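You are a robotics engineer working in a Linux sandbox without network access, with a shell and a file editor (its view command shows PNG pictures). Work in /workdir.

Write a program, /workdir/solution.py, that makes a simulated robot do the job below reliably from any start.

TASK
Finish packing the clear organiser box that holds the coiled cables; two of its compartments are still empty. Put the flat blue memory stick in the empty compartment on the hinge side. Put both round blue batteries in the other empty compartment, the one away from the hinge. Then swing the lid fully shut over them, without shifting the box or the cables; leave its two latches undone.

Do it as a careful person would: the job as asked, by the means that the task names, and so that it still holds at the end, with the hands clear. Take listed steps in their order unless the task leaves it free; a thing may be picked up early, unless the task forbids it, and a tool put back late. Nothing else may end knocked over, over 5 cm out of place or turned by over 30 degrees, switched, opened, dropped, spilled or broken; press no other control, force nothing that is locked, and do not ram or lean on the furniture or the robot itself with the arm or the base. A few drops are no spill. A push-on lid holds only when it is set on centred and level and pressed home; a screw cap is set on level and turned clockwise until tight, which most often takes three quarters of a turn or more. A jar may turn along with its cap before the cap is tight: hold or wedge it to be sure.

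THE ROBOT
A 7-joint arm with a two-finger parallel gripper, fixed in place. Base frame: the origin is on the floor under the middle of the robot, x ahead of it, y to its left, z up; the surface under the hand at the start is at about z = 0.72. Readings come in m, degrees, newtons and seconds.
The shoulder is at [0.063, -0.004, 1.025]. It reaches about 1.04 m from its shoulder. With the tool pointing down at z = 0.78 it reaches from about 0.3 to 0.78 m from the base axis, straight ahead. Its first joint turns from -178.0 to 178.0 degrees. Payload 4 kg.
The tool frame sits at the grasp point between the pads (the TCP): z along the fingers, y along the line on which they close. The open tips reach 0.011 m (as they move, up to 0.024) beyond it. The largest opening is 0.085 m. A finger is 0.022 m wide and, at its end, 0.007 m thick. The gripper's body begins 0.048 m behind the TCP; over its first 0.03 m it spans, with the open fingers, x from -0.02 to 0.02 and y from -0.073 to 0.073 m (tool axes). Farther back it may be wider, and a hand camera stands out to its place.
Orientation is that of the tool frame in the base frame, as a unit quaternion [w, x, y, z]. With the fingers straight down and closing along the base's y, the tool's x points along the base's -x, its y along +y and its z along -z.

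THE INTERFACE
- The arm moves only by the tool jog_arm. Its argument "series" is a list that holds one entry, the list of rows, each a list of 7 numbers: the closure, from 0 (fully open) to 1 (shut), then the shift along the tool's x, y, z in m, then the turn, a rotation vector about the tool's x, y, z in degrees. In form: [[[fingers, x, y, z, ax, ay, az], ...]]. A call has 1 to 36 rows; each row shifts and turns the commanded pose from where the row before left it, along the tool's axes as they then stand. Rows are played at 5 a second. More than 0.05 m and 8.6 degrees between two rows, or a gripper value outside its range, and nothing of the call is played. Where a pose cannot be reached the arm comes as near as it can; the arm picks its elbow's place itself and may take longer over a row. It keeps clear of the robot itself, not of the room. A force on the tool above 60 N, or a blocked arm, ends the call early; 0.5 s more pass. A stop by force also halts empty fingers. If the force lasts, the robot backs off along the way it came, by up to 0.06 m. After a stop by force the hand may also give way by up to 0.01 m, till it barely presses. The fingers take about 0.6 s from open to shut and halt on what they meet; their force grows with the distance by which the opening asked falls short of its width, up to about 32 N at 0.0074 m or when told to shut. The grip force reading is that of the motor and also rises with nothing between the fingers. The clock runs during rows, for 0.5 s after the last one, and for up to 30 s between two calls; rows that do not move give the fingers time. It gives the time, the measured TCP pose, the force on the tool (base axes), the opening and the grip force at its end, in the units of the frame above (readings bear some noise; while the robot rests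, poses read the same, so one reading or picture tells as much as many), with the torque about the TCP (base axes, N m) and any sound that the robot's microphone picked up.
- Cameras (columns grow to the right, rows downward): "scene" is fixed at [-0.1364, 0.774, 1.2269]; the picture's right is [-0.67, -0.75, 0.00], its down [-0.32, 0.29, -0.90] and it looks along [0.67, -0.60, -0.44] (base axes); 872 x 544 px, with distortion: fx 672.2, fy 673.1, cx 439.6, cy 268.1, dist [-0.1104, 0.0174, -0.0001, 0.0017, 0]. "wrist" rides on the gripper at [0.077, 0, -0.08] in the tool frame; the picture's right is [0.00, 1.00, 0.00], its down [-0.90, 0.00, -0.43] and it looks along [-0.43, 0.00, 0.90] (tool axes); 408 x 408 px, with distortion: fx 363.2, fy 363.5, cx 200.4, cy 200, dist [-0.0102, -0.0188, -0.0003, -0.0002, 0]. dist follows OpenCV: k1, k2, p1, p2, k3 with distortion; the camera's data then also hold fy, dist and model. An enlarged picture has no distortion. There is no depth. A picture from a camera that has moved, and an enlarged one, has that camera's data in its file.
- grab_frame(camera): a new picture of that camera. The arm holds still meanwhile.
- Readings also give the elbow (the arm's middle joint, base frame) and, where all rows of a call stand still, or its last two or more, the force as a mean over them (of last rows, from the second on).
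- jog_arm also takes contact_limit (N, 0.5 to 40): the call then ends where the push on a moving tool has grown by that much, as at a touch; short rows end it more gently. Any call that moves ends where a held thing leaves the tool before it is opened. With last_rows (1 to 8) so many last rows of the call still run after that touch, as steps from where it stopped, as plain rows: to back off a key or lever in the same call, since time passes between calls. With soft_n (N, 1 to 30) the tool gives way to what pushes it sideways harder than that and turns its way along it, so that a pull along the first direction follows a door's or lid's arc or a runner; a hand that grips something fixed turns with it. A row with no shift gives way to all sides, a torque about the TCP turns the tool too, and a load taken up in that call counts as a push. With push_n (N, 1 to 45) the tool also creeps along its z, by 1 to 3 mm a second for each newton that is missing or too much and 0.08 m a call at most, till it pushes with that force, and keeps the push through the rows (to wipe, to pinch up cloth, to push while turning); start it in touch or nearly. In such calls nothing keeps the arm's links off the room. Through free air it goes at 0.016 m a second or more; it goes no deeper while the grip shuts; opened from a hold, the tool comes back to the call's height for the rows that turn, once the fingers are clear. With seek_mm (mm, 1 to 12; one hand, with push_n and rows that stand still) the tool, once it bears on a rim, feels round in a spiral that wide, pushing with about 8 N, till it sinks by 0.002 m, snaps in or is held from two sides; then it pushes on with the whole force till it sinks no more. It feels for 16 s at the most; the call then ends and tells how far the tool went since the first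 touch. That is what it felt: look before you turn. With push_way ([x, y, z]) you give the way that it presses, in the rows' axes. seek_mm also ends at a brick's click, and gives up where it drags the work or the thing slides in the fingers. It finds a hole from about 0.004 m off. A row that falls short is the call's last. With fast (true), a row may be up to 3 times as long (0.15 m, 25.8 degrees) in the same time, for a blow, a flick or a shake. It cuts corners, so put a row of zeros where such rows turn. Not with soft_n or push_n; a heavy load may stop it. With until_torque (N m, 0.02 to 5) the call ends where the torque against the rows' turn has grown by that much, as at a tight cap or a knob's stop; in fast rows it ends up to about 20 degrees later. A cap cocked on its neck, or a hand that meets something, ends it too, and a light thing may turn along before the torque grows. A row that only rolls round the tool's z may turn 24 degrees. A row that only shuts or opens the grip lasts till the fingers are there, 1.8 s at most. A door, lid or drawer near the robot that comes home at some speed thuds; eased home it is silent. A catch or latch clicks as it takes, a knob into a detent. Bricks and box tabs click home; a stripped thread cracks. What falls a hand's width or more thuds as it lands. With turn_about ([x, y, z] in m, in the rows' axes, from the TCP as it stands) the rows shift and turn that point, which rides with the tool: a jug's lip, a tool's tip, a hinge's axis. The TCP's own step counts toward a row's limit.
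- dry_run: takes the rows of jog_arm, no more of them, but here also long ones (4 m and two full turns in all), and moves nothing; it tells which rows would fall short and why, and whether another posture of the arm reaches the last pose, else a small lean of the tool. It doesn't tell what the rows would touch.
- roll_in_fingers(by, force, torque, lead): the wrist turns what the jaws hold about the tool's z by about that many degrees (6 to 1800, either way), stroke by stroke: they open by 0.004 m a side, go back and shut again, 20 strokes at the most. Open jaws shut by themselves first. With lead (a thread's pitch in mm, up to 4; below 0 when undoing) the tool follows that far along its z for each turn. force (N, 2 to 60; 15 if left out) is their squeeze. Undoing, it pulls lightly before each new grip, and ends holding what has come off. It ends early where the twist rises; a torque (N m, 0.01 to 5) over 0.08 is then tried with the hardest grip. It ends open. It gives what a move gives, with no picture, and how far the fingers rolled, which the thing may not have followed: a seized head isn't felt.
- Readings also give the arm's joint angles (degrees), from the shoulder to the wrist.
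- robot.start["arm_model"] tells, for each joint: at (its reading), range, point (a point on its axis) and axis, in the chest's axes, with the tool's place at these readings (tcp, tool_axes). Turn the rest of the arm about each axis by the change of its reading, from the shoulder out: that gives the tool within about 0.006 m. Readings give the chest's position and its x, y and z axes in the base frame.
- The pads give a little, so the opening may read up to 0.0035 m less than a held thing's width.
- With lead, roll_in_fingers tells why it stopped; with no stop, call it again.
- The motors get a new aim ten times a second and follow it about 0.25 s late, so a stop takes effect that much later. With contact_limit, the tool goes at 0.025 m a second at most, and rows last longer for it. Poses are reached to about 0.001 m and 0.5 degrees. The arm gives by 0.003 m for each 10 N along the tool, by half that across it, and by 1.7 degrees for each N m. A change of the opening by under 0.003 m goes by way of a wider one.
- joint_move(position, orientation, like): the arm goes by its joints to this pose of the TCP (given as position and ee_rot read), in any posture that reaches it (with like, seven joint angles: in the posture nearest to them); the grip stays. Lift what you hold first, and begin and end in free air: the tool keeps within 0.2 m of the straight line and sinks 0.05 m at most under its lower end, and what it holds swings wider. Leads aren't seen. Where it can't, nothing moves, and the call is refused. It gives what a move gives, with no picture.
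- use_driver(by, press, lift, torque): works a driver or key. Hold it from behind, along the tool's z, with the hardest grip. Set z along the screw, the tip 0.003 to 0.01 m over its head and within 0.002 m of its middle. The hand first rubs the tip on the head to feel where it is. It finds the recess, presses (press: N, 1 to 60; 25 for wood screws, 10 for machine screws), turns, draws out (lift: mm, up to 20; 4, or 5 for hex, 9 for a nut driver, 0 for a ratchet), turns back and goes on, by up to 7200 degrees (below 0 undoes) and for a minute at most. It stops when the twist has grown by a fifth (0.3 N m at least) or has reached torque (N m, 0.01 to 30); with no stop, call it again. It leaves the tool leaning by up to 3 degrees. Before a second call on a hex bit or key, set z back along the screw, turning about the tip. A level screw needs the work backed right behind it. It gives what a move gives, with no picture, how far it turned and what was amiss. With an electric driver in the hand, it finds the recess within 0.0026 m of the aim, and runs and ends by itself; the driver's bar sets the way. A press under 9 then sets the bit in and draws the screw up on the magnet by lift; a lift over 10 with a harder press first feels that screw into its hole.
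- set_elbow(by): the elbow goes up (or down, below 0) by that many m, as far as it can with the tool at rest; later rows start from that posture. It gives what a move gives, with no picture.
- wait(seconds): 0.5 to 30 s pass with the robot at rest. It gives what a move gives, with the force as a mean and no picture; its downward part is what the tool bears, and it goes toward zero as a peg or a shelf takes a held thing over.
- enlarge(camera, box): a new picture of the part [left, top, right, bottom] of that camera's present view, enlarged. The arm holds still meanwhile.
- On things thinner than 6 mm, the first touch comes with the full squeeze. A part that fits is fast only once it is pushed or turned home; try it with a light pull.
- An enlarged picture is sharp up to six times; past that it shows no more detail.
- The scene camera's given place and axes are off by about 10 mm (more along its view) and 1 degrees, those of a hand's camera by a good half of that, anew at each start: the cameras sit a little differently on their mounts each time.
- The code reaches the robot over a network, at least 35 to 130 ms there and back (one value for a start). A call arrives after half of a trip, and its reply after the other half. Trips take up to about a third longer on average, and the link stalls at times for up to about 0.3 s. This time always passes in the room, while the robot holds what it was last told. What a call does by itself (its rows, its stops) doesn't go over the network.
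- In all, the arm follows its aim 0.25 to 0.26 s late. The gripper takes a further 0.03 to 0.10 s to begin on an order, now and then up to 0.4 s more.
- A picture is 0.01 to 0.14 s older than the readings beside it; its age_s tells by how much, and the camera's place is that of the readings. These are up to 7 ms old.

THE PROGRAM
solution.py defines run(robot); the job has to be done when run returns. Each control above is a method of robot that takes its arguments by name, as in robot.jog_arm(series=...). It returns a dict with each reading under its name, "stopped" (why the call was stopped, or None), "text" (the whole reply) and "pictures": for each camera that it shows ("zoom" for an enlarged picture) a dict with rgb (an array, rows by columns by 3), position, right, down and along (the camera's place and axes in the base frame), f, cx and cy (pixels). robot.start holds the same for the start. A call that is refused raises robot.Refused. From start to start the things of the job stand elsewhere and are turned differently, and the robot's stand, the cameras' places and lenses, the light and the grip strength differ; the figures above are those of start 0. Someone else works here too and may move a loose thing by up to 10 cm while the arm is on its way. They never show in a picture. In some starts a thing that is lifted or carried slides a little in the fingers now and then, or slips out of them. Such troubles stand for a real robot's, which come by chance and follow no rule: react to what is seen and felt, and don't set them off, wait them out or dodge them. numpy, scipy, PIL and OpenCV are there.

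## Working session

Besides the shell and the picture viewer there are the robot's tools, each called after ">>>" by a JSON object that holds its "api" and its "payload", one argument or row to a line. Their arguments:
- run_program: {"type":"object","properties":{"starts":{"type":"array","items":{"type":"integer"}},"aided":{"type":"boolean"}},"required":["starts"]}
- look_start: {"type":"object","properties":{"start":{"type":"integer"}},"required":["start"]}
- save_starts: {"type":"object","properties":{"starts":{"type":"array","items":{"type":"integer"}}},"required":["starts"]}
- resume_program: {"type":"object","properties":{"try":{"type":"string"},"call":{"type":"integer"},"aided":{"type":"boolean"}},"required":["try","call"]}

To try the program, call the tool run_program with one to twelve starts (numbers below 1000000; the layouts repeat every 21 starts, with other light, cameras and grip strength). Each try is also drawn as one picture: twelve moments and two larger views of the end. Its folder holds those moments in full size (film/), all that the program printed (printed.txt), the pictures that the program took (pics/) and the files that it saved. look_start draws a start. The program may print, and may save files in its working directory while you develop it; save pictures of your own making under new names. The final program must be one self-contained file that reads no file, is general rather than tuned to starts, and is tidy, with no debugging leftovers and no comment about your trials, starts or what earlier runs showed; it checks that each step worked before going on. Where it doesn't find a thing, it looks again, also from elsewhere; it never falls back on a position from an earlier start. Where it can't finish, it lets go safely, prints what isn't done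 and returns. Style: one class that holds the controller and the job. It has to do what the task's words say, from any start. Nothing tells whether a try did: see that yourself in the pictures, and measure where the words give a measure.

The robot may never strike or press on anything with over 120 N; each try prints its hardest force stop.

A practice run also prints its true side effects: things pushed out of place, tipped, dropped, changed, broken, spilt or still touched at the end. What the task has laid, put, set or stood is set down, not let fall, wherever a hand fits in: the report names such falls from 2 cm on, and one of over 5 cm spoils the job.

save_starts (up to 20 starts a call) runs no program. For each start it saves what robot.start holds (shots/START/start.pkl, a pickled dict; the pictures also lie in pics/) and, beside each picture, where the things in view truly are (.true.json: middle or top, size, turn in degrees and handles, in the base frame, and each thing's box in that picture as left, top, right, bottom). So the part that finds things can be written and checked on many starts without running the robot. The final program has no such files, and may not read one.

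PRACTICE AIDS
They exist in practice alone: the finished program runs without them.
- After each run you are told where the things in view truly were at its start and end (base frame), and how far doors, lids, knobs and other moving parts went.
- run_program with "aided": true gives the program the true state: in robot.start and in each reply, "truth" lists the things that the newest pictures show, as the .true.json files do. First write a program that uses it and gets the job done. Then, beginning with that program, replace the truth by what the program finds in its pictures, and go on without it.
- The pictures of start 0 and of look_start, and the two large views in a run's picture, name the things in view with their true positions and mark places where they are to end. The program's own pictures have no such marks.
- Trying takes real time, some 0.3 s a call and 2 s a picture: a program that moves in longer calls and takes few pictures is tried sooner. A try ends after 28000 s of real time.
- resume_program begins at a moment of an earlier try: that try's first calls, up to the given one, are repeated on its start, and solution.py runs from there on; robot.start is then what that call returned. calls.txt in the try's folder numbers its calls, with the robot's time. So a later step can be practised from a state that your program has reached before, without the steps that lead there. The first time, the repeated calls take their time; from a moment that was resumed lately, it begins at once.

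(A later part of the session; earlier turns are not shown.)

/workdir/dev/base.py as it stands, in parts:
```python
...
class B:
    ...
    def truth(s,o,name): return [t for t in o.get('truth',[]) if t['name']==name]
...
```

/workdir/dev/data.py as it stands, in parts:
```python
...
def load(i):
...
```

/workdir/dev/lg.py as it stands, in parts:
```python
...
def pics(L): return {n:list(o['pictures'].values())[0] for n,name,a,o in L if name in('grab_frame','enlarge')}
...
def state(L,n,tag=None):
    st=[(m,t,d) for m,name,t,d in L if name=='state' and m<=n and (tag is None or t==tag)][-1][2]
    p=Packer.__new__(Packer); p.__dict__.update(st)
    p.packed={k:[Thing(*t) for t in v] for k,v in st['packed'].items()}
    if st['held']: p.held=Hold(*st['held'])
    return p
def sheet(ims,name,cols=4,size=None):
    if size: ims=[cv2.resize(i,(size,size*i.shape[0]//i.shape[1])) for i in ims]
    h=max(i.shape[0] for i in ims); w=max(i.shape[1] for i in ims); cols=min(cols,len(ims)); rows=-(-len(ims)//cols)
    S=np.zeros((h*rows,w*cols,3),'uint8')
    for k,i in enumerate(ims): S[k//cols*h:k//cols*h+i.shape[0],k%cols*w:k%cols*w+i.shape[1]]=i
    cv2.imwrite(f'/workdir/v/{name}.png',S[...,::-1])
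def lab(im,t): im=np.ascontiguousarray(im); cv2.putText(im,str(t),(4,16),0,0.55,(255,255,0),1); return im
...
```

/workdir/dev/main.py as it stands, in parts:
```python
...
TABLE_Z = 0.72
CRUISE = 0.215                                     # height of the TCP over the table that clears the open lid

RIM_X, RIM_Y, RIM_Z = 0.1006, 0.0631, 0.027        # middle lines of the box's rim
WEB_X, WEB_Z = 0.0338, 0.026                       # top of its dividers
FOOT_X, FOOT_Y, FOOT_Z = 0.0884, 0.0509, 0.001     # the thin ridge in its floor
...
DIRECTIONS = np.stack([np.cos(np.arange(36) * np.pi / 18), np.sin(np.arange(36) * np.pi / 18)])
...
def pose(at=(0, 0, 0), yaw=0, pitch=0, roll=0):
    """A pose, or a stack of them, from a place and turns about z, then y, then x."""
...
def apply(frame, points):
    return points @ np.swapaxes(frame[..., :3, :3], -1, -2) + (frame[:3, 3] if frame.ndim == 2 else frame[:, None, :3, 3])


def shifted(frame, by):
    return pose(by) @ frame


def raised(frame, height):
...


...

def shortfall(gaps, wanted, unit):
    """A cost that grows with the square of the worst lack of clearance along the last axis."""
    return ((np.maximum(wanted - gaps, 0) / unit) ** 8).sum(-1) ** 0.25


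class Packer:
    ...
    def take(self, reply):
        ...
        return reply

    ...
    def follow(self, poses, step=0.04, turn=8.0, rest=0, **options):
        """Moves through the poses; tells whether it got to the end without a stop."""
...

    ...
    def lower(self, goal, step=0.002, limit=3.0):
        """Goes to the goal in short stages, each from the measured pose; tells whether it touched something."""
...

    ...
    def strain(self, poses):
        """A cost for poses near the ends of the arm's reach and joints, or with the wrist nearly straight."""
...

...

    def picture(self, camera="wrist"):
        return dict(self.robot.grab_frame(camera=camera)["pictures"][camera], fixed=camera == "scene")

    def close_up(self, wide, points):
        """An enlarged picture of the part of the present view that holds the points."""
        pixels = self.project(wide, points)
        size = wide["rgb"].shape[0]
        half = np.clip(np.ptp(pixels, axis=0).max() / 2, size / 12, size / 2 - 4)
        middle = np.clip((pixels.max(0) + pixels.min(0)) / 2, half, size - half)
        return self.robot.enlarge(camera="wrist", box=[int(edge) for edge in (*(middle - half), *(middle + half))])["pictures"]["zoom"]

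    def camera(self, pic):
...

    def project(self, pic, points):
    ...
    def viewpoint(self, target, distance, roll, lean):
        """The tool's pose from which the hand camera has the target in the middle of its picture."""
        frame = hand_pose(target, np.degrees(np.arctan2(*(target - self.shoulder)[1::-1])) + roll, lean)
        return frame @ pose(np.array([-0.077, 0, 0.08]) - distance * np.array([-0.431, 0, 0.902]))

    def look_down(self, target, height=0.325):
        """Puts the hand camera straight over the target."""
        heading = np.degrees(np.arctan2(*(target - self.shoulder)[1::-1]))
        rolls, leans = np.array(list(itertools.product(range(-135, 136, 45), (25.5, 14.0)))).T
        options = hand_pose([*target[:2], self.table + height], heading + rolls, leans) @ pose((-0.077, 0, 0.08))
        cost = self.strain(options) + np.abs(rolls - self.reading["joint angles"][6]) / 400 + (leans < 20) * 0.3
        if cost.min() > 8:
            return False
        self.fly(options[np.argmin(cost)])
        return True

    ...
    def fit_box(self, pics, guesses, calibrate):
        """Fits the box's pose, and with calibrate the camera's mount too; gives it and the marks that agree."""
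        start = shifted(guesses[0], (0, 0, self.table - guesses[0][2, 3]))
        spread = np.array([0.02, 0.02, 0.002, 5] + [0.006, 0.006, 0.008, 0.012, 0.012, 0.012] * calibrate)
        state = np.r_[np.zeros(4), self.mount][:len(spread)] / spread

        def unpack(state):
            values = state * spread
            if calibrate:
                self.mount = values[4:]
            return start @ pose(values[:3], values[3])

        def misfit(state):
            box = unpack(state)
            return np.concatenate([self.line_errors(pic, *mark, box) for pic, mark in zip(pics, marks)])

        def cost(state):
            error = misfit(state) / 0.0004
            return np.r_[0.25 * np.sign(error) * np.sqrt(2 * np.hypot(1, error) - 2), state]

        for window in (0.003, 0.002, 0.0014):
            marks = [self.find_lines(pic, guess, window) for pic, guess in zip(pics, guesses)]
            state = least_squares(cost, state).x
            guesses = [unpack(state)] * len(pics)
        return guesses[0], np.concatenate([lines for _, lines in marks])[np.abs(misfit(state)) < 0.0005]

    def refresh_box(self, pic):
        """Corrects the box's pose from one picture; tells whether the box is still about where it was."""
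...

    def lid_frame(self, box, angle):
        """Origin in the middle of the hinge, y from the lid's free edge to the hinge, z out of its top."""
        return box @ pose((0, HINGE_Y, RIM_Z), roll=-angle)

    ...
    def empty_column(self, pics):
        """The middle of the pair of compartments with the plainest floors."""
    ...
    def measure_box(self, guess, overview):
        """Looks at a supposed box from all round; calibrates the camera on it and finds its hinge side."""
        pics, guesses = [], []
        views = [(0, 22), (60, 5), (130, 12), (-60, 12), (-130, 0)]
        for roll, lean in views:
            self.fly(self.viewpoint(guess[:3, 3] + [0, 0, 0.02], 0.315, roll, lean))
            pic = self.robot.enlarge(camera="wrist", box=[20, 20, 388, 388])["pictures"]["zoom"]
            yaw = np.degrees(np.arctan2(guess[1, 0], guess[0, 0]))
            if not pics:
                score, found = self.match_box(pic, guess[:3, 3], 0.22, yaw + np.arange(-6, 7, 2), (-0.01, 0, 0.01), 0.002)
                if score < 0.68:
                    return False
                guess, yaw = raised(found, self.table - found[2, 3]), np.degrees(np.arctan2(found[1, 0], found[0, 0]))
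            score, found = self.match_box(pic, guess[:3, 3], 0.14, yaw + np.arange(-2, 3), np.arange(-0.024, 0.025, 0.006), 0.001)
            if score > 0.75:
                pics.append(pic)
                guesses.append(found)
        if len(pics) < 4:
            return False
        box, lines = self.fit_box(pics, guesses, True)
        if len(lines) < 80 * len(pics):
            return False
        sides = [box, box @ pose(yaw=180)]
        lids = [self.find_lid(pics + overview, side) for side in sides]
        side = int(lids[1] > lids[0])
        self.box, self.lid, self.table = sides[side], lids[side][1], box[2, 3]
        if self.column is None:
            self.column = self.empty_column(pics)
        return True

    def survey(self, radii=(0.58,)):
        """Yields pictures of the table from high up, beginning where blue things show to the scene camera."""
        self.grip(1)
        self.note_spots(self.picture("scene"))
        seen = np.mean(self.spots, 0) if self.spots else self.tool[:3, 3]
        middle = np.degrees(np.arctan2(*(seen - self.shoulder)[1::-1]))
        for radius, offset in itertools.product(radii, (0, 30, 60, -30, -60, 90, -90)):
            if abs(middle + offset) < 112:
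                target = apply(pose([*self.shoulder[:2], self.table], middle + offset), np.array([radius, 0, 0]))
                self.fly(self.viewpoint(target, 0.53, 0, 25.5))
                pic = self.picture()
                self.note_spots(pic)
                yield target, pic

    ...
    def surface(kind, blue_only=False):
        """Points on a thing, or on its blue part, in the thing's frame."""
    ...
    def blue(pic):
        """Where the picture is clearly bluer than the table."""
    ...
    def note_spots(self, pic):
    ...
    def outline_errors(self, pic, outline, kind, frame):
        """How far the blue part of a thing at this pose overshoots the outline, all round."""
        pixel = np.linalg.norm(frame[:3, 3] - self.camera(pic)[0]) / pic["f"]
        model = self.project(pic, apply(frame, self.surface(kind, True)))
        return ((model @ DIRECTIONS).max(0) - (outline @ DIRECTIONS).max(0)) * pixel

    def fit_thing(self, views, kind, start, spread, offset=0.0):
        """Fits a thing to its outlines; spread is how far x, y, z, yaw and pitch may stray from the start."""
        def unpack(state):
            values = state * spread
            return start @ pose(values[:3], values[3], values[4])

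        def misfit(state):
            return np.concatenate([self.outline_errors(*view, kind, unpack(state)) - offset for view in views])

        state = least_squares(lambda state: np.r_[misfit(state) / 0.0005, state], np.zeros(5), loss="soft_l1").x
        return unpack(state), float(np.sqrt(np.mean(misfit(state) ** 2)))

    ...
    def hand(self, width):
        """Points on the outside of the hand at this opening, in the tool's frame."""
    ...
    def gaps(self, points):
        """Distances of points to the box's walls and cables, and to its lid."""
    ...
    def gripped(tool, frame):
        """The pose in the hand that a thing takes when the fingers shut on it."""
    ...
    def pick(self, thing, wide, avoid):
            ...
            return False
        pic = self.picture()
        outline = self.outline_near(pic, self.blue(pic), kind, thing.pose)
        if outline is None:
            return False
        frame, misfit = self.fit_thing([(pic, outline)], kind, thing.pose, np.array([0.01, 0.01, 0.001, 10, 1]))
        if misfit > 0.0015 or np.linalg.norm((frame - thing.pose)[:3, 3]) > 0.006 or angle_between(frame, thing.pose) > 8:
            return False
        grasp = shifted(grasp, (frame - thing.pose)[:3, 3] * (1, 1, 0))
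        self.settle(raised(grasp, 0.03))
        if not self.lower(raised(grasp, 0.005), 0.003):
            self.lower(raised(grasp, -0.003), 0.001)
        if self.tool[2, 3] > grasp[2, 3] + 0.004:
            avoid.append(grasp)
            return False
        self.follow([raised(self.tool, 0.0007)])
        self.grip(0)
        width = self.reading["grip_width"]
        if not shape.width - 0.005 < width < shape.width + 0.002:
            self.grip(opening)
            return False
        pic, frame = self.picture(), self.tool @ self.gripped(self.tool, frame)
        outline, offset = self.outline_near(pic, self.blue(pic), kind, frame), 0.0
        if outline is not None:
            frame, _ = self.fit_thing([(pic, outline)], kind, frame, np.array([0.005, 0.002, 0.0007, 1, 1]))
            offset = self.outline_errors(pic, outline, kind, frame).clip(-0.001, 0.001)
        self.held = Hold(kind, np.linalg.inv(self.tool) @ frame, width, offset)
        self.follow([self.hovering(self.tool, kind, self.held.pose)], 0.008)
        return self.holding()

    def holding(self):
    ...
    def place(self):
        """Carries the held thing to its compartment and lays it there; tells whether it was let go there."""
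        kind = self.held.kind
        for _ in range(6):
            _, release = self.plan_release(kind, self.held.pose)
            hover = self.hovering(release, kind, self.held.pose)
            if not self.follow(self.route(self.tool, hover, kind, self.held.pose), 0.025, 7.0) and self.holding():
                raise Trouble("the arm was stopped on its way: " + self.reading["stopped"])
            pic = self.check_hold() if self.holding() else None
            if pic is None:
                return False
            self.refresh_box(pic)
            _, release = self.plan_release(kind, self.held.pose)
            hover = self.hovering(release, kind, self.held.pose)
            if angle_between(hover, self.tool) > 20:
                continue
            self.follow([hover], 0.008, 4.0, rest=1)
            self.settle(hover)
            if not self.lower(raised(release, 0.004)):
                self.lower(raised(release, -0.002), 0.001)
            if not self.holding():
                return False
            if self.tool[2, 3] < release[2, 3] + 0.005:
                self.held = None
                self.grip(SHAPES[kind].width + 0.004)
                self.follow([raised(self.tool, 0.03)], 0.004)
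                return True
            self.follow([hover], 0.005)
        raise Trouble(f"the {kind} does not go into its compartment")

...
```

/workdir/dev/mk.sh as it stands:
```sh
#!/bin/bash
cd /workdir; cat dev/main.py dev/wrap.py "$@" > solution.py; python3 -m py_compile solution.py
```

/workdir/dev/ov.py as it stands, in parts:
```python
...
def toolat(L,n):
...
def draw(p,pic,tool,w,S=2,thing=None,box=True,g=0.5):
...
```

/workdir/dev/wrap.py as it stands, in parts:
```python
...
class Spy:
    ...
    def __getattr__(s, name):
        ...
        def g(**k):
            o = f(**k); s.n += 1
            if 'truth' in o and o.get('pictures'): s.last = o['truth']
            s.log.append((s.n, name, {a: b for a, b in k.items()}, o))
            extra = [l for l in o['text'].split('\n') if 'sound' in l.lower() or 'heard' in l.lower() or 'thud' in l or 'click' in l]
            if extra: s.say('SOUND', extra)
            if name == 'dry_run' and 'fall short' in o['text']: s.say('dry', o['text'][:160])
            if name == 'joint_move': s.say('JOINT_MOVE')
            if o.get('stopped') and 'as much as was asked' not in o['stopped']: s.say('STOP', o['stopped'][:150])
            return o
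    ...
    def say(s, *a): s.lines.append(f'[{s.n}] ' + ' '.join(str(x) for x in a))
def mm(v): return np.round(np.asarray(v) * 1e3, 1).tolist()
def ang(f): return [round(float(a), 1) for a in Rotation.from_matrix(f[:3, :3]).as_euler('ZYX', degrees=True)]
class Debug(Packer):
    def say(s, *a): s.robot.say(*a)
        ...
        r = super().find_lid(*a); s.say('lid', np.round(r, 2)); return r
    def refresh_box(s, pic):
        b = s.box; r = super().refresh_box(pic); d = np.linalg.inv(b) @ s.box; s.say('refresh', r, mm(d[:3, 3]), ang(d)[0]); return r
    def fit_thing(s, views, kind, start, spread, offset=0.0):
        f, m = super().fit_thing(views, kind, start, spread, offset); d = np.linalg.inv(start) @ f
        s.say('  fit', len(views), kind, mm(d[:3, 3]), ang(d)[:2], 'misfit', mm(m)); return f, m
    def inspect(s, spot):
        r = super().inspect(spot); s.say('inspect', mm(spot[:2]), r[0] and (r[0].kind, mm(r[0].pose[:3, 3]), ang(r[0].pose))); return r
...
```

```bash
cd /workdir; python3 - <<'E'
import sys; sys.path.insert(0,'/workdir/dev')
from ov import *
import data
for run in ('010','011'):
    L=load(run);P=pics(L);B=[]
    for n,pic in P.items():
        if n==2: continue
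        t,w=toolat(L,n); R=t[:3,:3]
        B.append((pic['position']-t[:3,3]-R@[.077,0,-.08])*1e3)
    B=np.array(B); print(run,B.mean(0).round(2),B.std(0).round(2))
import pickle
for i in range(20):
    s=pickle.load(open(f'shots/{i}/start.pkl','rb')); p=Packer.__new__(Packer); p.take(s); pic=s['pictures']['wrist']; t=p.tool
    print(i,((pic['position']-t[:3,3]-t[:3,:3]@[.077,0,-.08])*1e3).round(1),s['position'],np.round(s['arm_model']['tcp'],4),s['chest position'])
print(s['arm_model'].keys(), pic.keys())
E
```

```text
010 [ 0.8   0.67 -0.08] [0.17 0.18 0.19]
011 [0.81 0.59 0.02] [0.2  0.18 0.19]
0 [ 0.5  0.  -0.1] [0.3645, 0.2806, 1.0309] [0.3643 0.2806 0.006 ] [-0.0001, -0.0, 1.0249]
1 [ 0.3 -0.1 -2.4] [0.2842, 0.2466, 1.1264] [0.2842 0.2464 0.1017] [-0.0001, 0.0001, 1.025]
2 [ 0.9  0.3 -0.1] [0.4536, 0.0755, 1.0834] [0.4535 0.0757 0.0586] [0.0001, 0.0001, 1.0249]
3 [0.9 0.6 0. ] [0.4717, 0.27, 1.0464] [0.4716 0.27   0.0217] [-0.0001, 0.0, 1.0248]
4 [ 0.7 -0.6 -0.1] [0.4613, 0.287, 1.0594] [0.4614 0.2869 0.0344] [-0.0002, -0.0001, 1.0248]
5 [0.2 0.9 0.1] [0.2943, 0.3533, 1.0881] [0.2943 0.3533 0.0634] [-0.0001, -0.0, 1.025]
6 [ 0.4 -0.6 -0. ] [0.3521, 0.3078, 1.0233] [ 0.3522  0.3078 -0.0014] [0.0001, 0.0, 1.0247]
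7 [ 0.7  0.1 -0.2] [0.3262, 0.3239, 1.0798] [0.3263 0.324  0.055 ] [-0.0001, 0.0001, 1.0248]
8 [0.6 0.  0.3] [0.433, 0.1717, 1.0374] [0.4329 0.1717 0.0127] [-0.0002, 0.0, 1.0247]
9 [-1.1 -0.2 -0.5] [0.4234, 0.1793, 1.1188] [0.4233 0.1794 0.094 ] [0.0, 0.0003, 1.0249]
10 [1.3 0.3 0.4] [0.4306, 0.3103, 1.0614] [0.4307 0.3104 0.0367] [0.0001, 0.0002, 1.0247]
11 [-0.8 -0.3  0.1] [-0.0257, 0.3755, 1.117] [-0.0255  0.3753  0.0922] [0.0001, -0.0001, 1.0247]
12 [-0.5  0.5 -0.1] [0.3116, 0.3039, 1.1222] [0.3117 0.3039 0.0974] [-0.0, -0.0001, 1.0249]
13 [-0.8 -0.3  0. ] [-0.0155, 0.3759, 1.0635] [-0.0156  0.3759  0.0386] [-0.0001, -0.0, 1.0247]
14 [-0.9 -0.1 -0.4] [0.041, 0.4179, 1.1083] [0.0411 0.4178 0.0833] [0.0001, 0.0001, 1.0248]
15 [ 0.9 -0.2  0.1] [0.3962, 0.2452, 1.1265] [0.3961 0.2452 0.1017] [0.0, 0.0, 1.0247]
16 [0.7 0.6 0.1] [0.4192, 0.2724, 1.0912] [0.4193 0.2724 0.0665] [0.0001, 0.0, 1.0248]
17 [-0.7  0.1 -0.1] [-0.0218, 0.3756, 1.0836] [-0.0217  0.3756  0.0587] [-0.0001, -0.0, 1.0249]
18 [ 0.7 -0.3  0. ] [0.0233, 0.3756, 1.0826] [0.0232 0.3756 0.0578] [-0.0001, -0.0, 1.0247]
19 [ 0.4 -0.8  0.3] [0.1673, 0.4325, 1.0538] [0.1673 0.4325 0.0291] [0.0001, -0.0001, 1.0248]
dict_keys(['at', 'range', 'point', 'axis', 'slides', 'tcp', 'tool_axes']) dict_keys(['position', 'right', 'down', 'along', 'f', 'cx', 'cy', 'fy', 'dist', 'model', 'age_s', 'rgb'])
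```

```bash
cd /workdir; cat > dev/tr.py <<'E'
import sys; sys.path.insert(0,'/workdir/dev')
from lg import *
L=load(sys.argv[1]); a,b=int(sys.argv[2]),int(sys.argv[3]); keys=sys.argv[4:]
last=None
for n,name,args,o in L:
    if name=='state' or not a<=n<=b or 'truth' not in o: continue
    T=[(t['name'][:22],t.get('centre') or t.get('middle') or t.get('top'),t.get('yaw'),t.get('angle')) for t in o['truth'] if any(k in t['name'] for k in keys)]
    if T!=last: print(n,name,o.get('position'),T)
    last=T
E
python3 dev/tr.py 011 45 76 'clear organiser' 'usb stick' | cut -c1-200; python3 - <<'E'
import sys; sys.path.insert(0,'/workdir/dev')
from lg import *
L=load('011')
print([o for n,name,a,o in L if n==63 and name!='state'][0]['truth'][:2])
E
```

```text
45 jog_arm [0.5694, 0.332, 0.7457] [('usb stick', [0.567, 0.332, 0.724], 74.0, None), ('clear organiser box', [0.2, 0.425, 0.733], 0.0, None)]
47 jog_arm [0.5691, 0.3319, 0.7467] [('usb stick', [0.569, 0.332, 0.724], 73.0, None), ('clear organiser box', [0.2, 0.425, 0.733], 0.0, None)]
49 jog_arm [0.5693, 0.3323, 0.79] [('usb stick', [0.569, 0.332, 0.768], 73.0, None), ('clear organiser box', [0.2, 0.425, 0.733], 0.0, None)]
50 jog_arm [0.2688, 0.4544, 0.7887] [('usb stick', [0.268, 0.457, 0.767], -49.0, None), ('clear organiser box', [0.2, 0.425, 0.733], 0.0, None)]
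51 jog_arm [0.2688, 0.4545, 0.7885] [('usb stick', [0.268, 0.457, 0.766], -49.0, None), ('clear organiser box', [0.2, 0.425, 0.733], 0.0, None)]
53 jog_arm [0.2692, 0.435, 0.7934] [('usb stick', [0.268, 0.438, 0.771], -49.0, None), ('clear organiser box', [0.2, 0.425, 0.733], 0.0, None)]
55 jog_arm [0.2885, 0.4352, 0.8085] [('usb stick', [0.288, 0.438, 0.786], -49.0, None), ('clear organiser box', [0.2, 0.425, 0.733], 0.0, None)]
57 jog_arm [0.2688, 0.4545, 0.7913] [('usb stick', [0.268, 0.456, 0.769], -49.0, None), ('clear organiser box', [0.2, 0.425, 0.733], 0.0, None)]
58 jog_arm [0.2698, 0.4536, 0.7815] [('usb stick', [0.269, 0.455, 0.759], -49.0, None), ('clear organiser box', [0.2, 0.425, 0.733], 0.0, None)]
59 jog_arm [0.268, 0.4554, 0.7735] [('usb stick', [0.268, 0.457, 0.751], -49.0, None), ('clear organiser box', [0.2, 0.425, 0.733], 0.0, None)]
60 jog_arm [0.2687, 0.4543, 0.7642] [('usb stick', [0.268, 0.456, 0.742], -49.0, None), ('clear organiser box', [0.2, 0.425, 0.733], 0.0, None)]
61 jog_arm [0.269, 0.4546, 0.7546] [('usb stick', [0.269, 0.456, 0.732], -49.0, None), ('clear organiser box', [0.2, 0.425, 0.733], 0.0, None)]
62 jog_arm [0.269, 0.455, 0.7512] [('usb stick', [0.268, 0.457, 0.729], -49.0, None), ('clear organiser box', [0.2, 0.425, 0.733], 0.0, None)]
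63 jog_arm [0.2687, 0.4538, 0.7502] [('usb stick', [0.268, 0.455, 0.728], -49.0, None), ('clear organiser box', [0.2, 0.425, 0.733], 0.0, None)]
64 jog_arm [0.2689, 0.4536, 0.749] [('usb stick', [0.268, 0.457, 0.727], -49.0, None), ('clear organiser box', [0.202, 0.427, 0.733], 1.0, None)]
[{'name': 'usb stick', 'centre': [0.268, 0.455, 0.728], 'size': [0.058, 0.018, 0.009], 'yaw': -49.0, 'tilt': 4, 'foot_top_z': [0.721, 0.734]}, {'name': 'organiser box back right compartment', 'top': [0.267, 0.459, 0.722], 'size': [0.063, 0.06], 'yaw': 0.0}]
```

```bash
cd /workdir; python3 - <<'E'
s=open('dev/main.py').read()
def rep(a,b,n=1):
    global s
    assert s.count(a)==n,(s.count(a),a)
    s=s.replace(a,b)
rep('''CRUISE = 0.215                                     # height of the TCP over the table that clears the open lid
''','''CRUISE = 0.215                                     # height of the TCP over the table that clears the open lid
CAMERA = np.array([0.077, 0, -0.08])               # the hand camera's place and direction in the tool's frame
GAZE = np.array([-0.431, 0, 0.902])
''')
rep('''    def picture(self, camera="wrist"):
        return dict(self.robot.grab_frame(camera=camera)["pictures"][camera], fixed=camera == "scene")
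''','''    def picture(self, part=None):
        """A picture of the hand camera, or of a part of its view, placed by the tool's own reading."""
        if part is None:
            pic = self.robot.grab_frame(camera="wrist")["pictures"]["wrist"]
        else:
            pic = self.robot.enlarge(camera="wrist", box=[int(edge) for edge in part])["pictures"]["zoom"]
        return dict(pic, position=apply(self.tool, CAMERA))
''')
rep('''        return self.robot.enlarge(camera="wrist", box=[int(edge) for edge in (*(middle - half), *(middle + half))])["pictures"]["zoom"]
''','''        return self.picture([*(middle - half), *(middle + half)])
''')
rep('''frame @ pose(np.array([-0.077, 0, 0.08]) - distance * np.array([-0.431, 0, 0.902]))''','''frame @ pose(-CAMERA - distance * GAZE)''')
rep('''leans) @ pose((-0.077, 0, 0.08))
        cost = self.strain(options) + np.abs(rolls - self.reading["joint angles"][6]) / 400 + (leans < 20) * 0.3
''','''leans) @ pose(-CAMERA)
        cost = self.strain(options) + np.abs(rolls - self.reading["joint angles"][6]) / 400 + (leans < 20) * 0.3
        cost += shortfall(self.gaps(apply(options, self.hand(0.085)))[1], 0.03, 0.01)
''')
rep('''pic = self.robot.enlarge(camera="wrist", box=[20, 20, 388, 388])["pictures"]["zoom"]''','''pic = self.picture((20, 20, 388, 388))''')
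rep('''self.note_spots(self.picture("scene"))''','''self.note_spots(dict(self.robot.grab_frame(camera="scene")["pictures"]["scene"], fixed=True))''')
rep('''        if self.column is None:
            self.column = self.empty_column(pics)
        return True
''','''        if self.column is None:
            self.column = self.empty_column(pics)
        if self.look_down(apply(self.box, np.array([self.column * 0.8, -0.015, 0])), 0.185):
            pics.append(self.picture((20, 20, 388, 388)))
            self.box, _ = self.fit_box(pics, [self.box] * len(pics), True)
            self.table = self.box[2, 3]
        return True
''')
rep('''        def cost(state):
            error = misfit(state) / 0.0004
            return np.r_[0.25 * np.sign(error) * np.sqrt(2 * np.hypot(1, error) - 2), state]

''','')
rep('''state = least_squares(cost, state).x''','''state = least_squares(lambda state: np.r_[softened(misfit(state) / 0.0004) / 4, state], state).x''')
rep('''def shortfall(gaps''','''def softened(errors):
    """Errors rescaled so that, when squared, large ones count only in proportion."""
    return np.sign(errors) * np.sqrt(2 * np.hypot(1, errors) - 2)


def shortfall(gaps''')
rep('''state = least_squares(lambda state: np.r_[misfit(state) / 0.0005, state], np.zeros(5), loss="soft_l1").x''',
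'''state = least_squares(lambda state: np.r_[softened(misfit(state) / 0.0005) / 2, state], np.zeros(5)).x''')
rep('''        pixel = np.linalg.norm(frame[:3, 3] - self.camera(pic)[0]) / pic["f"]
        model = self.project(pic, apply(frame, self.surface(kind, True)))
        return ((model @ DIRECTIONS).max(0) - (outline @ DIRECTIONS).max(0)) * pixel
''','''        eye, body = apply(np.linalg.inv(frame), self.camera(pic)[0]), self.surface(kind, True)
        if kind == "battery":
            body = apply(pose(roll=np.degrees(np.arctan2(eye[2], eye[1]))), body[body[:, 1] > -1e-6])
        model = self.project(pic, apply(frame, body))
        return ((model @ DIRECTIONS).max(0) - (outline @ DIRECTIONS).max(0)) * np.linalg.norm(eye) / pic["f"]
''')
rep('''        grasp = shifted(grasp, (frame - thing.pose)[:3, 3] * (1, 1, 0))
''','')
rep('''        pic, frame = self.picture(), self.tool @ self.gripped(self.tool, frame)
''','''        pic, frame = self.picture(), self.tool @ self.gripped(self.tool, thing.pose)
''')
rep('''np.array([0.005, 0.002, 0.0007, 1, 1]))
            offset = self.outline_errors(pic, outline, kind, frame).clip(-0.001, 0.001)
''','''np.array([0.0004, 0.0001, 0.0002, 0.1, 0.3]))
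            offset = self.outline_errors(pic, outline, kind, frame).clip(-0.003, 0.003)
''')
rep('''            self.refresh_box(pic)
            _, release''','''            self.box_in_place(pic)
            _, release''')
rep('''    def lid_frame(self, box, angle):''','''    def box_in_place(self, pic):
        """Tells whether a picture from any angle shows the box about where it was."""
        box, lines = self.fit_box([pic], [self.box], False)
        return min((lines[:, 3] == axis).sum() for axis in (0, 1)) >= 10

    def lid_frame(self, box, angle):''')
rep('''            if not self.lower(raised(release, 0.004)):
                self.lower(raised(release, -0.002), 0.001)
            if not self.holding():
                return False
            if self.tool[2, 3] < release[2, 3] + 0.005:
                self.held = None
''','''            touched = self.lower(raised(release, 0.006)) or self.lower(raised(release, 0.0018), 0.001)
            if not self.holding():
                return False
            if self.tool[2, 3] < release[2, 3] + 0.005:
                if touched:
                    self.follow([raised(self.tool, 0.002)])
                self.held = None
''')
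open('dev/main.py','w').write(s)
s=open('dev/wrap.py').read()
rep('''    def fit_thing(s, views, kind, start, spread, offset=0.0):
        f, m = super().fit_thing(views, kind, start, spread, offset); d = np.linalg.inv(start) @ f
        s.say(''','''    def fit_box(s, pics, guesses, cal):
        b, l = super().fit_box(pics, guesses, cal); d = np.linalg.inv(guesses[0]) @ b
        s.say('  fit_box', len(pics), mm(d[:3, 3]), ang(d)[0], [int((l[:, 3] == a).sum()) for a in (0, 1)], mm(s.mount) if cal else ''); return b, l
    def fit_thing(s, views, kind, start, spread, offset=0.0):
        f, m = super().fit_thing(views, kind, start, spread, offset); d = np.linalg.inv(start) @ f
        if len(views) == 1 or m < 0.0012: s.say(''')
rep('''    def refresh_box(s, pic):
        b = s.box; r = super().refresh_box(pic); d = np.linalg.inv(b) @ s.box; s.say('refresh', r, mm(d[:3, 3]), ang(d)[0]); return r
''','''    def picture(s, *a):
        p = super().picture(*a); s.robot.log[-1][3]['pictures'] = {'p': p}; return p
''')
rep('''            extra = [l''','''            for t in o.get('truth', []):
                if t['name'] in ('clear organiser box', 'marker pen'):
                    v = (t['centre'], t['yaw']); w = s.truth.get(t['name'], v); s.truth[t['name']] = v
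                    if v != w: s.say('MOVED', t['name'], w, v)
            extra = [l''')
open('dev/wrap.py','w').write(s)
E
dev/mk.sh
```

```text
(no output)
```

>>> {"api": "run_program", "payload": {
  "starts": [3],
  "aided": true
}}

```text
start 3: the program ran to its end; ended at 58 s after 26 calls; force stops 0; side effects: none; picture: runs/012_start3/film.png
truly, at the start (base frame, m): usb stick middle [0.567, 0.332, 0.724], turned 74.0 degrees; organiser box back right compartment top [0.267, 0.459, 0.722], turned 0.0 degrees; aa battery middle [0.32, 0.309, 0.727], turned -24.0 degrees; organiser box front right compartment top [0.267, 0.396, 0.722], turned 0.0 degrees; aa battery middle [0.501, 0.534, 0.727], turned 43.0 degrees; organiser box lid middle [0.2, 0.497, 0.813], turned to 87.7 degrees (shut 0.0, open 200.0); marker pen middle [0.3, 0.237, 0.729], turned 0.0 degrees; coiled ivory cable small plug middle [0.21, 0.371, 0.734], turned -92.0 degrees; coiled ivory cable wide plug middle [0.206, 0.414, 0.734], turned -71.0 degrees; coiled ivory cable middle [0.198, 0.395, 0.727]; back middle coiled white cable wide plug middle [0.206, 0.445, 0.735], turned 132.0 degrees; clear organiser box middle [0.2, 0.425, 0.733], turned 0.0 degrees
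truly, at the end (base frame, m): usb stick middle [0.567, 0.332, 0.724], turned 74.0 degrees; organiser box back right compartment top [0.267, 0.459, 0.722], turned 0.0 degrees; aa battery middle [0.32, 0.309, 0.727], turned -24.0 degrees; organiser box front right compartment top [0.267, 0.396, 0.722], turned 0.0 degrees; aa battery middle [0.501, 0.534, 0.727], turned 43.0 degrees; organiser box lid middle [0.2, 0.497, 0.813], turned to 87.7 degrees (shut 0.0, open 200.0); marker pen middle [0.3, 0.237, 0.729], turned 0.0 degrees; coiled ivory cable small plug middle [0.21, 0.371, 0.734], turned -92.0 degrees; coiled ivory cable middle [0.198, 0.395, 0.727]; coiled ivory cable wide plug middle [0.206, 0.414, 0.734], turned -71.0 degrees; clear organiser box middle [0.2, 0.425, 0.733], turned 0.0 degrees; back middle coiled white cable wide plug middle [0.206, 0.445, 0.735], turned 132.0 degrees; front left coiled white cable wide plug middle [0.133, 0.38, 0.734], turned 122.0 degrees; front left coiled white cable middle [0.135, 0.398, 0.727]; back middle coiled white cable middle [0.202, 0.461, 0.727]; back middle coiled white cable small plug middle [0.18, 0.47, 0.739], turned 132.0 degrees
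truly, parts that move: organiser box lid turns from 0 (shut) to 200 (open) degrees: 87.7 at the start, 87.7 to 87.7 on the way, 87.7 at the end; right organiser box latch turns from 0 (shut) to 110 (open) degrees: 88 at the start, 88 to 88 on the way, 88 at the end; left organiser box latch turns from 0 (shut) to 110 (open) degrees: 88 at the start, 88 to 88 on the way, 88 at the end
CRASH
```

```bash
cd /workdir; cut -c1-200 runs/012_start3/dbg.txt | head -100
```

```text
[16]   fit_box 5 [1.2, 2.9, -0.1] 0.4 [382, 388] [2.7, 0.8, 0.8, 11.1, -8.1, -0.5]
[16] lid [ 0.53 88.  ]
[16] lid [ 0.12 47.  ]
[18]   fit_box 6 [-0.0, 0.0, 0.1] 0.6 [428, 444] [0.9, 0.4, 0.8, 9.6, -2.8, -10.3]
[18] measure_box True ([199.9, 426.5, 720.0], [-0.0, 0.0, 0.0], 88.0, 0.0668, [0.9, 0.4, 0.8, 9.6, -2.8, -10.3])
[26] Traceback (most recent call last):
  File "solution.py", line 1150, in run
    job = Debug(spy); globals().get('custom', Debug.run)(job)
                      ~~~~~~~~~~~~~~~~~~~~~~~~~~~~~~~~~~^^^^^
  File "solution.py", line 1070, in run
    step()
    ~~~~^^
  File "solution.py", line 1064, in <lambda>
    ("packing the memory stick", lambda: self.pack("stick", 1)),
                                         ~~~~~~~~~^^^^^^^^^^^^
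  File "solution.py", line 968, in pack
    if self.pick(*self.seek(kind), avoid):
                  ~~~~~~~~~^^^^^^
  File "solution.py", line 627, in seek
    found = nearby()
  File "solution.py", line 621, in nearby
    thing, wide = self.inspect(spot)
                  ~~~~~~~~~~~~^^^^^^
  File "solution.py", line 1124, in inspect
    r = super().inspect(spot); s.say('inspect', mm(spot[:2]), r[0] and (r[0].kind, mm(r[0].pose[:3, 3]), ang(r[0].pose))); return r
  File "solution.py", line 604, in inspect
    thing = self.identify(views) if len(views) == 2 else None
            ~~~~~~~~~~~~~^^^^^^^
  File "solution.py", line 563, in identify
    frame, misfit = self.fit_thing(views, kind, start, np.array([0.02, 0.02, 0.0003, 30, 0.3]))
    ^^^^^^^^^^^^^
TypeError: cannot unpack non-iterable NoneType object
```

```bash
cd /workdir; python3 - <<'E'
s=open('dev/wrap.py').read()
s=s.replace("'misfit', mm(m)); return f, m","'misfit', mm(m))\n        return f, m")
open('dev/wrap.py','w').write(s)
E
dev/mk.sh
```

```text
(no output)
```

>>> {"api": "run_program", "payload": {
  "starts": [3],
  "aided": true
}}

```text
start 3: the program ran to its end; ended at 232 s after 131 calls; force stops 0; side effects: none; picture: runs/013_start3/film.png
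truly, at the start (base frame, m): usb stick middle [0.567, 0.332, 0.724], turned 74.0 degrees; organiser box back right compartment top [0.267, 0.459, 0.722], turned 0.0 degrees; aa battery middle [0.32, 0.309, 0.727], turned -24.0 degrees; organiser box front right compartment top [0.267, 0.396, 0.722], turned 0.0 degrees; aa battery middle [0.501, 0.534, 0.727], turned 43.0 degrees; organiser box lid middle [0.2, 0.497, 0.813], turned to 87.7 degrees (shut 0.0, open 200.0); marker pen middle [0.3, 0.237, 0.729], turned 0.0 degrees; coiled ivory cable small plug middle [0.21, 0.371, 0.734], turned -92.0 degrees; coiled ivory cable wide plug middle [0.206, 0.414, 0.734], turned -71.0 degrees; coiled ivory cable middle [0.198, 0.395, 0.727]; back middle coiled white cable wide plug middle [0.206, 0.445, 0.735], turned 132.0 degrees; clear organiser box middle [0.2, 0.425, 0.733], turned 0.0 degrees
truly, at the end (base frame, m): usb stick middle [0.267, 0.459, 0.727], turned -51.0 degrees; organiser box back right compartment top [0.267, 0.459, 0.722], turned 0.0 degrees; aa battery middle [0.369, 0.369, 0.727], turned 180.0 degrees; organiser box front right compartment top [0.267, 0.396, 0.722], turned 0.0 degrees; aa battery middle [0.501, 0.534, 0.727], turned 43.0 degrees; organiser box lid middle [0.2, 0.497, 0.813], turned to 87.7 degrees (shut 0.0, open 200.0); coiled ivory cable small plug middle [0.21, 0.371, 0.734], turned -92.0 degrees; marker pen middle [0.3, 0.237, 0.729], turned 0.0 degrees; coiled ivory cable wide plug middle [0.206, 0.414, 0.734], turned -71.0 degrees; back middle coiled white cable wide plug middle [0.206, 0.445, 0.735], turned 132.0 degrees; coiled ivory cable middle [0.198, 0.395, 0.727]; clear organiser box middle [0.2, 0.425,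 0.733], turned 0.0 degrees; back middle coiled white cable middle [0.202, 0.461, 0.727]; back middle coiled white cable small plug middle [0.18, 0.47, 0.739], turned 131.0 degrees; back left coiled white cable wide plug middle [0.151, 0.455, 0.734], turned -151.0 degrees; front left coiled white cable wide plug middle [0.133, 0.38, 0.734], turned 122.0 degrees
truly, parts that move: organiser box lid turns from 0 (shut) to 200 (open) degrees: 87.7 at the start, 87.7 to 87.7 on the way, 87.7 at the end; right organiser box latch turns from 0 (shut) to 110 (open) degrees: 88 at the start, 88 to 88 on the way, 88 at the end; left organiser box latch turns from 0 (shut) to 110 (open) degrees: 88 at the start, 88 to 88 on the way, 88 at the end; right bench drawer slides from 0 (shut) to 360 (open) mm: 0 at the start, 0 to 0 on the way, 0 at the end
Stopped: the battery does not go into its compartment. Not done: packing the first battery, packing the second battery, shutting the lid.
```

```bash
cd /workdir; cut -c1-200 runs/013_start3/dbg.txt | head -100
```

```text
[16]   fit_box 5 [1.1, 2.9, -0.1] 0.3 [377, 399] [3.0, 0.8, 0.7, 11.0, -8.8, 0.1]
[16] lid [ 0.52 88.  ]
[16] lid [ 0.13 47.  ]
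[18]   fit_box 6 [-0.0, 0.0, 0.2] 0.7 [427, 444] [1.0, 0.4, 0.7, 9.6, -2.7, -10.6]
[18] measure_box True ([199.8, 426.5, 720.1], [0.0, 0.0, 0.0], 88.0, 0.0668, [1.0, 0.4, 0.7, 9.6, -2.7, -10.6])
[26]   fit 2 battery [-0.9, 0.1, -0.0] [-0.3, -0.0] misfit 0.5
[26] inspect [320.6, 298.8] ('battery', [319.9, 308.8, 727.2], [156.0, -0.0, 0.0])
[34]   fit 2 stick [-0.0, -0.1, 0.0] [0.0, -0.0] misfit 0.2
[34] inspect [560.8, 321.9] ('stick', [567.2, 332.1, 724.6], [73.6, -0.0, 0.0])
[34] grasp [1.9, 0.0, 22.1] [0.0, 22.0, 180.0] 31.0 n 25 t 2.1
[39]   lower False [-0.8, -0.2, 0.3] 0.0305
[40]   fit 1 stick [-1.8, 0.5, -1.0] [-0.3, -1.2] misfit 0.5
[43]   lower False [0.3, 0.9, -0.1] 0.0305
[45]   lower False [0.2, -0.7, 2.4] 0.0307
[48]   fit 1 stick [-0.4, -0.0, 0.1] [0.0, -0.0] misfit 1.2
[49] PICK True 0.018 [41.8, 70.7, 9.3, 36.1, 4.0, 91.1, 35.4] t 84.1
[49] release 0.2 ([69.8, 31.4, 8.5], [-48.3, 3.0, 4.5]) tool [-46.4, 24.8, -175.0] gaps [4.2, 10.0, 4.2]
[52]   fit 1 stick [-0.2, 0.7, -1.6] [-0.3, -0.4] misfit 1.2
[54]   fit 1 stick [-0.2, 0.7, -1.6] [-0.3, -0.4] misfit 1.2
[56]   fit 1 stick [-0.0, 0.5, -1.5] [-0.3, -0.5] misfit 1.2
[56]   fit_box 1 [0.5, 0.1, -0.2] 0.2 [26, 36] 
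[56] release 0.08 ([67.9, 31.4, 7.6], [-48.2, 4.5, 3.0]) tool [-46.6, 26.9, -176.6] gaps [4.4, 10.6, 4.2]
[64]   lower False [0.3, -0.2, -0.1] 0.018
[65]   lower False [-0.5, 0.5, 0.5] 0.018
[67] PLACE True [55.8, 43.7, 9.5, 106.3, -58.2, 39.7, -47.4]
[76]   fit_box 1 [0.3, 0.2, -0.0] -0.1 [60, 65] 
[76]   fit 2 stick [0.0, -0.1, 0.0] [0.2, -0.0] misfit 0.2
[76] STOCK {'stick': [([66.3, 31.9, 4.5], [-50.2, 0.0, 0.0])], 'battery': []}
[84]   fit 2 battery [-0.9, 0.2, -0.0] [-0.5, -0.0] misfit 0.5
[84] inspect [325.6, 305.7] ('battery', [319.3, 308.8, 727.2], [155.9, -0.0, 0.0])
[84] grasp [0.0, -0.0, 17.1] [180.0, -0.0, 180.0] 27.3 n 39 t 3.3
[89]   lower False [0.2, -0.6, -1.0] 0.0277
[90]   fit 1 battery [2.0, -0.4, -1.6] [0.1, 1.0] misfit 0.6
[93]   lower False [0.7, 0.2, 2.0] 0.0277
[95]   lower True [-1.1, 0.2, 2.6] 0.0271
[98]   fit 1 battery [0.4, -0.0, -0.0] [-0.0, 0.1] misfit 1.1
[99] PICK True 0.014 [54.8, 35.5, 6.7, 114.2, -7.1, 30.8, -67.6] t 154.0
[99] release 1.05 ([67.2, -27.7, 9.8], [180.0, 0.0, -3.0]) tool [0.0, -0.0, -177.0] gaps [4.3, 28.4, 6.4]
[102]   fit 1 battery [0.2, 0.1, 0.0] [0.2, -0.1] misfit 0.1
[102]   fit_box 1 [0.5, 0.3, 0.2] 0.1 [34, 33] 
[102] release 1.05 ([67.2, -27.7, 9.8], [0.0, 0.0, 3.0]) tool [179.8, -0.1, 177.0] gaps [4.3, 28.4, 6.1]
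[102] release 1.05 ([67.2, -27.7, 9.8], [0.0, 0.0, 3.0]) tool [179.8, -0.1, 177.0] gaps [4.3, 28.4, 6.1]
[106]   fit 1 battery [-0.1, -0.2, 0.1] [0.3, 0.1] misfit 0.3
[106]   fit_box 1 [-0.5, -0.2, -0.1] 0.2 [30, 33] 
[106] release 1.04 ([66.8, -27.6, 9.7], [-179.3, 0.0, -2.3]) tool [0.3, -0.0, -177.7] gaps [4.3, 27.4, 6.4]
[106] release 1.04 ([66.8, -27.6, 9.7], [-179.3, 0.0, -2.3]) tool [0.3, -0.0, -177.7] gaps [4.3, 27.4, 6.4]
[110]   fit 1 battery [-0.1, 0.2, -0.1] [-0.2, -0.4] misfit 0.1
[110]   fit_box 1 [0.6, 0.3, 0.2] 0.1 [36, 31] 
[110] release 1.05 ([67.2, -27.7, 9.8], [0.0, 0.0, 3.0]) tool [179.8, -0.5, 177.0] gaps [4.3, 28.4, 6.1]
[110] release 1.05 ([67.2, -27.7, 9.8], [0.0, 0.0, 3.0]) tool [179.8, -0.5, 177.0] gaps [4.3, 28.4, 6.1]
[114]   fit 1 battery [-0.1, -0.2, 0.0] [0.3, 0.6] misfit 0.3
[114]   fit_box 1 [-0.3, -0.2, -0.2] 0.2 [30, 39] 
[114] release 1.04 ([66.8, -27.6, 9.6], [-179.3, 0.0, -2.2]) tool [0.2, 0.1, -177.8] gaps [4.4, 27.4, 6.4]
[114] release 1.04 ([66.8, -27.6, 9.6], [-179.3, 0.0, -2.2]) tool [0.2, 0.1, -177.8] gaps [4.4, 27.4, 6.4]
[118]   fit 1 battery [0.4, 0.3, -0.2] [-0.2, -0.9] misfit 0.1
[118]   fit_box 1 [0.5, 0.5, 0.2] 0.0 [36, 31] 
[118] release 1.04 ([67.2, -27.7, 9.6], [0.0, -0.7, 3.0]) tool [179.8, -0.0, 177.0] gaps [4.4, 28.5, 6.1]
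[118] release 1.04 ([67.2, -27.7, 9.6], [0.0, -0.7, 3.0]) tool [179.8, -0.0, 177.0] gaps [4.4, 28.5, 6.1]
[122]   fit 1 battery [-0.2, -0.2, 0.2] [0.2, 0.6] misfit 0.3
[122]   fit_box 1 [-0.1, -0.2, -0.1] 0.2 [29, 32] 
[122] release 1.04 ([66.8, -27.6, 9.6], [-179.3, 0.0, -2.3]) tool [0.2, -0.2, -177.7] gaps [4.3, 27.4, 6.4]
[128]   lower True [0.8, 0.4, 24.9] 0.014
```

```bash
cd /workdir; python3 - <<'E'
import sys; sys.path.insert(0,'/workdir/dev')
from ov import *
L=load('013');P=pics(L);p=state(L,49);q=state(L,99)
ims=[]
for n in (40,48,52,90,98,102):
    t,w=toolat(L,n); k=p if n<60 else q
    im=draw(k,P[n],t,w,thing=(k.held.kind,t@k.held.pose) if n not in(40,90) else None,S=3)
    m=cv2.resize(p.blue(P[n]).astype('u1'),None,fx=3,fy=3,interpolation=0)
    cv2.drawContours(im,cv2.findContours(m,cv2.RETR_LIST,cv2.CHAIN_APPROX_NONE)[0],-1,(255,0,255),1)
    ims.append(lab(im[400:1000,350:850].copy(),n))
sheet(ims,'s',3)
E
python3 dev/tr.py 013 44 68 'usb stick' | cut -c1-200
```

```text
44 jog_arm [0.568, 0.334, 0.747] [('usb stick', [0.567, 0.332, 0.724], 74.0, None)]
47 jog_arm [0.5681, 0.333, 0.7465] [('usb stick', [0.568, 0.332, 0.724], 73.0, None)]
49 jog_arm [0.5677, 0.3334, 0.7861] [('usb stick', [0.567, 0.332, 0.764], 73.0, None)]
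50 jog_arm [0.2707, 0.455, 0.7896] [('usb stick', [0.27, 0.458, 0.768], -48.0, None)]
51 jog_arm [0.2701, 0.4547, 0.7897] [('usb stick', [0.269, 0.458, 0.768], -48.0, None)]
53 jog_arm [0.27, 0.4343, 0.7949] [('usb stick', [0.269, 0.437, 0.773], -48.0, None)]
54 grab_frame None [('usb stick', [0.269, 0.438, 0.773], -48.0, None)]
55 jog_arm [0.2898, 0.4344, 0.8094] [('usb stick', [0.289, 0.437, 0.788], -48.0, None)]
57 jog_arm [0.2682, 0.4539, 0.7913] [('usb stick', [0.267, 0.457, 0.77], -48.0, None)]
58 jog_arm [0.2695, 0.4542, 0.7902] [('usb stick', [0.268, 0.458, 0.768], -48.0, None)]
59 jog_arm [0.268, 0.4547, 0.7918] [('usb stick', [0.267, 0.458, 0.77], -48.0, None)]
60 jog_arm [0.2702, 0.4537, 0.7901] [('usb stick', [0.269, 0.457, 0.768], -48.0, None)]
61 jog_arm [0.2676, 0.4543, 0.7818] [('usb stick', [0.266, 0.458, 0.76], -48.0, None)]
62 jog_arm [0.2693, 0.4536, 0.7729] [('usb stick', [0.268, 0.457, 0.751], -48.0, None)]
63 jog_arm [0.2691, 0.455, 0.7654] [('usb stick', [0.268, 0.458, 0.743], -48.0, None)]
64 jog_arm [0.2691, 0.454, 0.7566] [('usb stick', [0.268, 0.458, 0.735], -48.0, None)]
65 jog_arm [0.2683, 0.4547, 0.753] [('usb stick', [0.267, 0.458, 0.731], -48.0, None)]
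66 jog_arm [0.2683, 0.4546, 0.7529] [('usb stick', [0.267, 0.459, 0.727], -51.0, None)]
```

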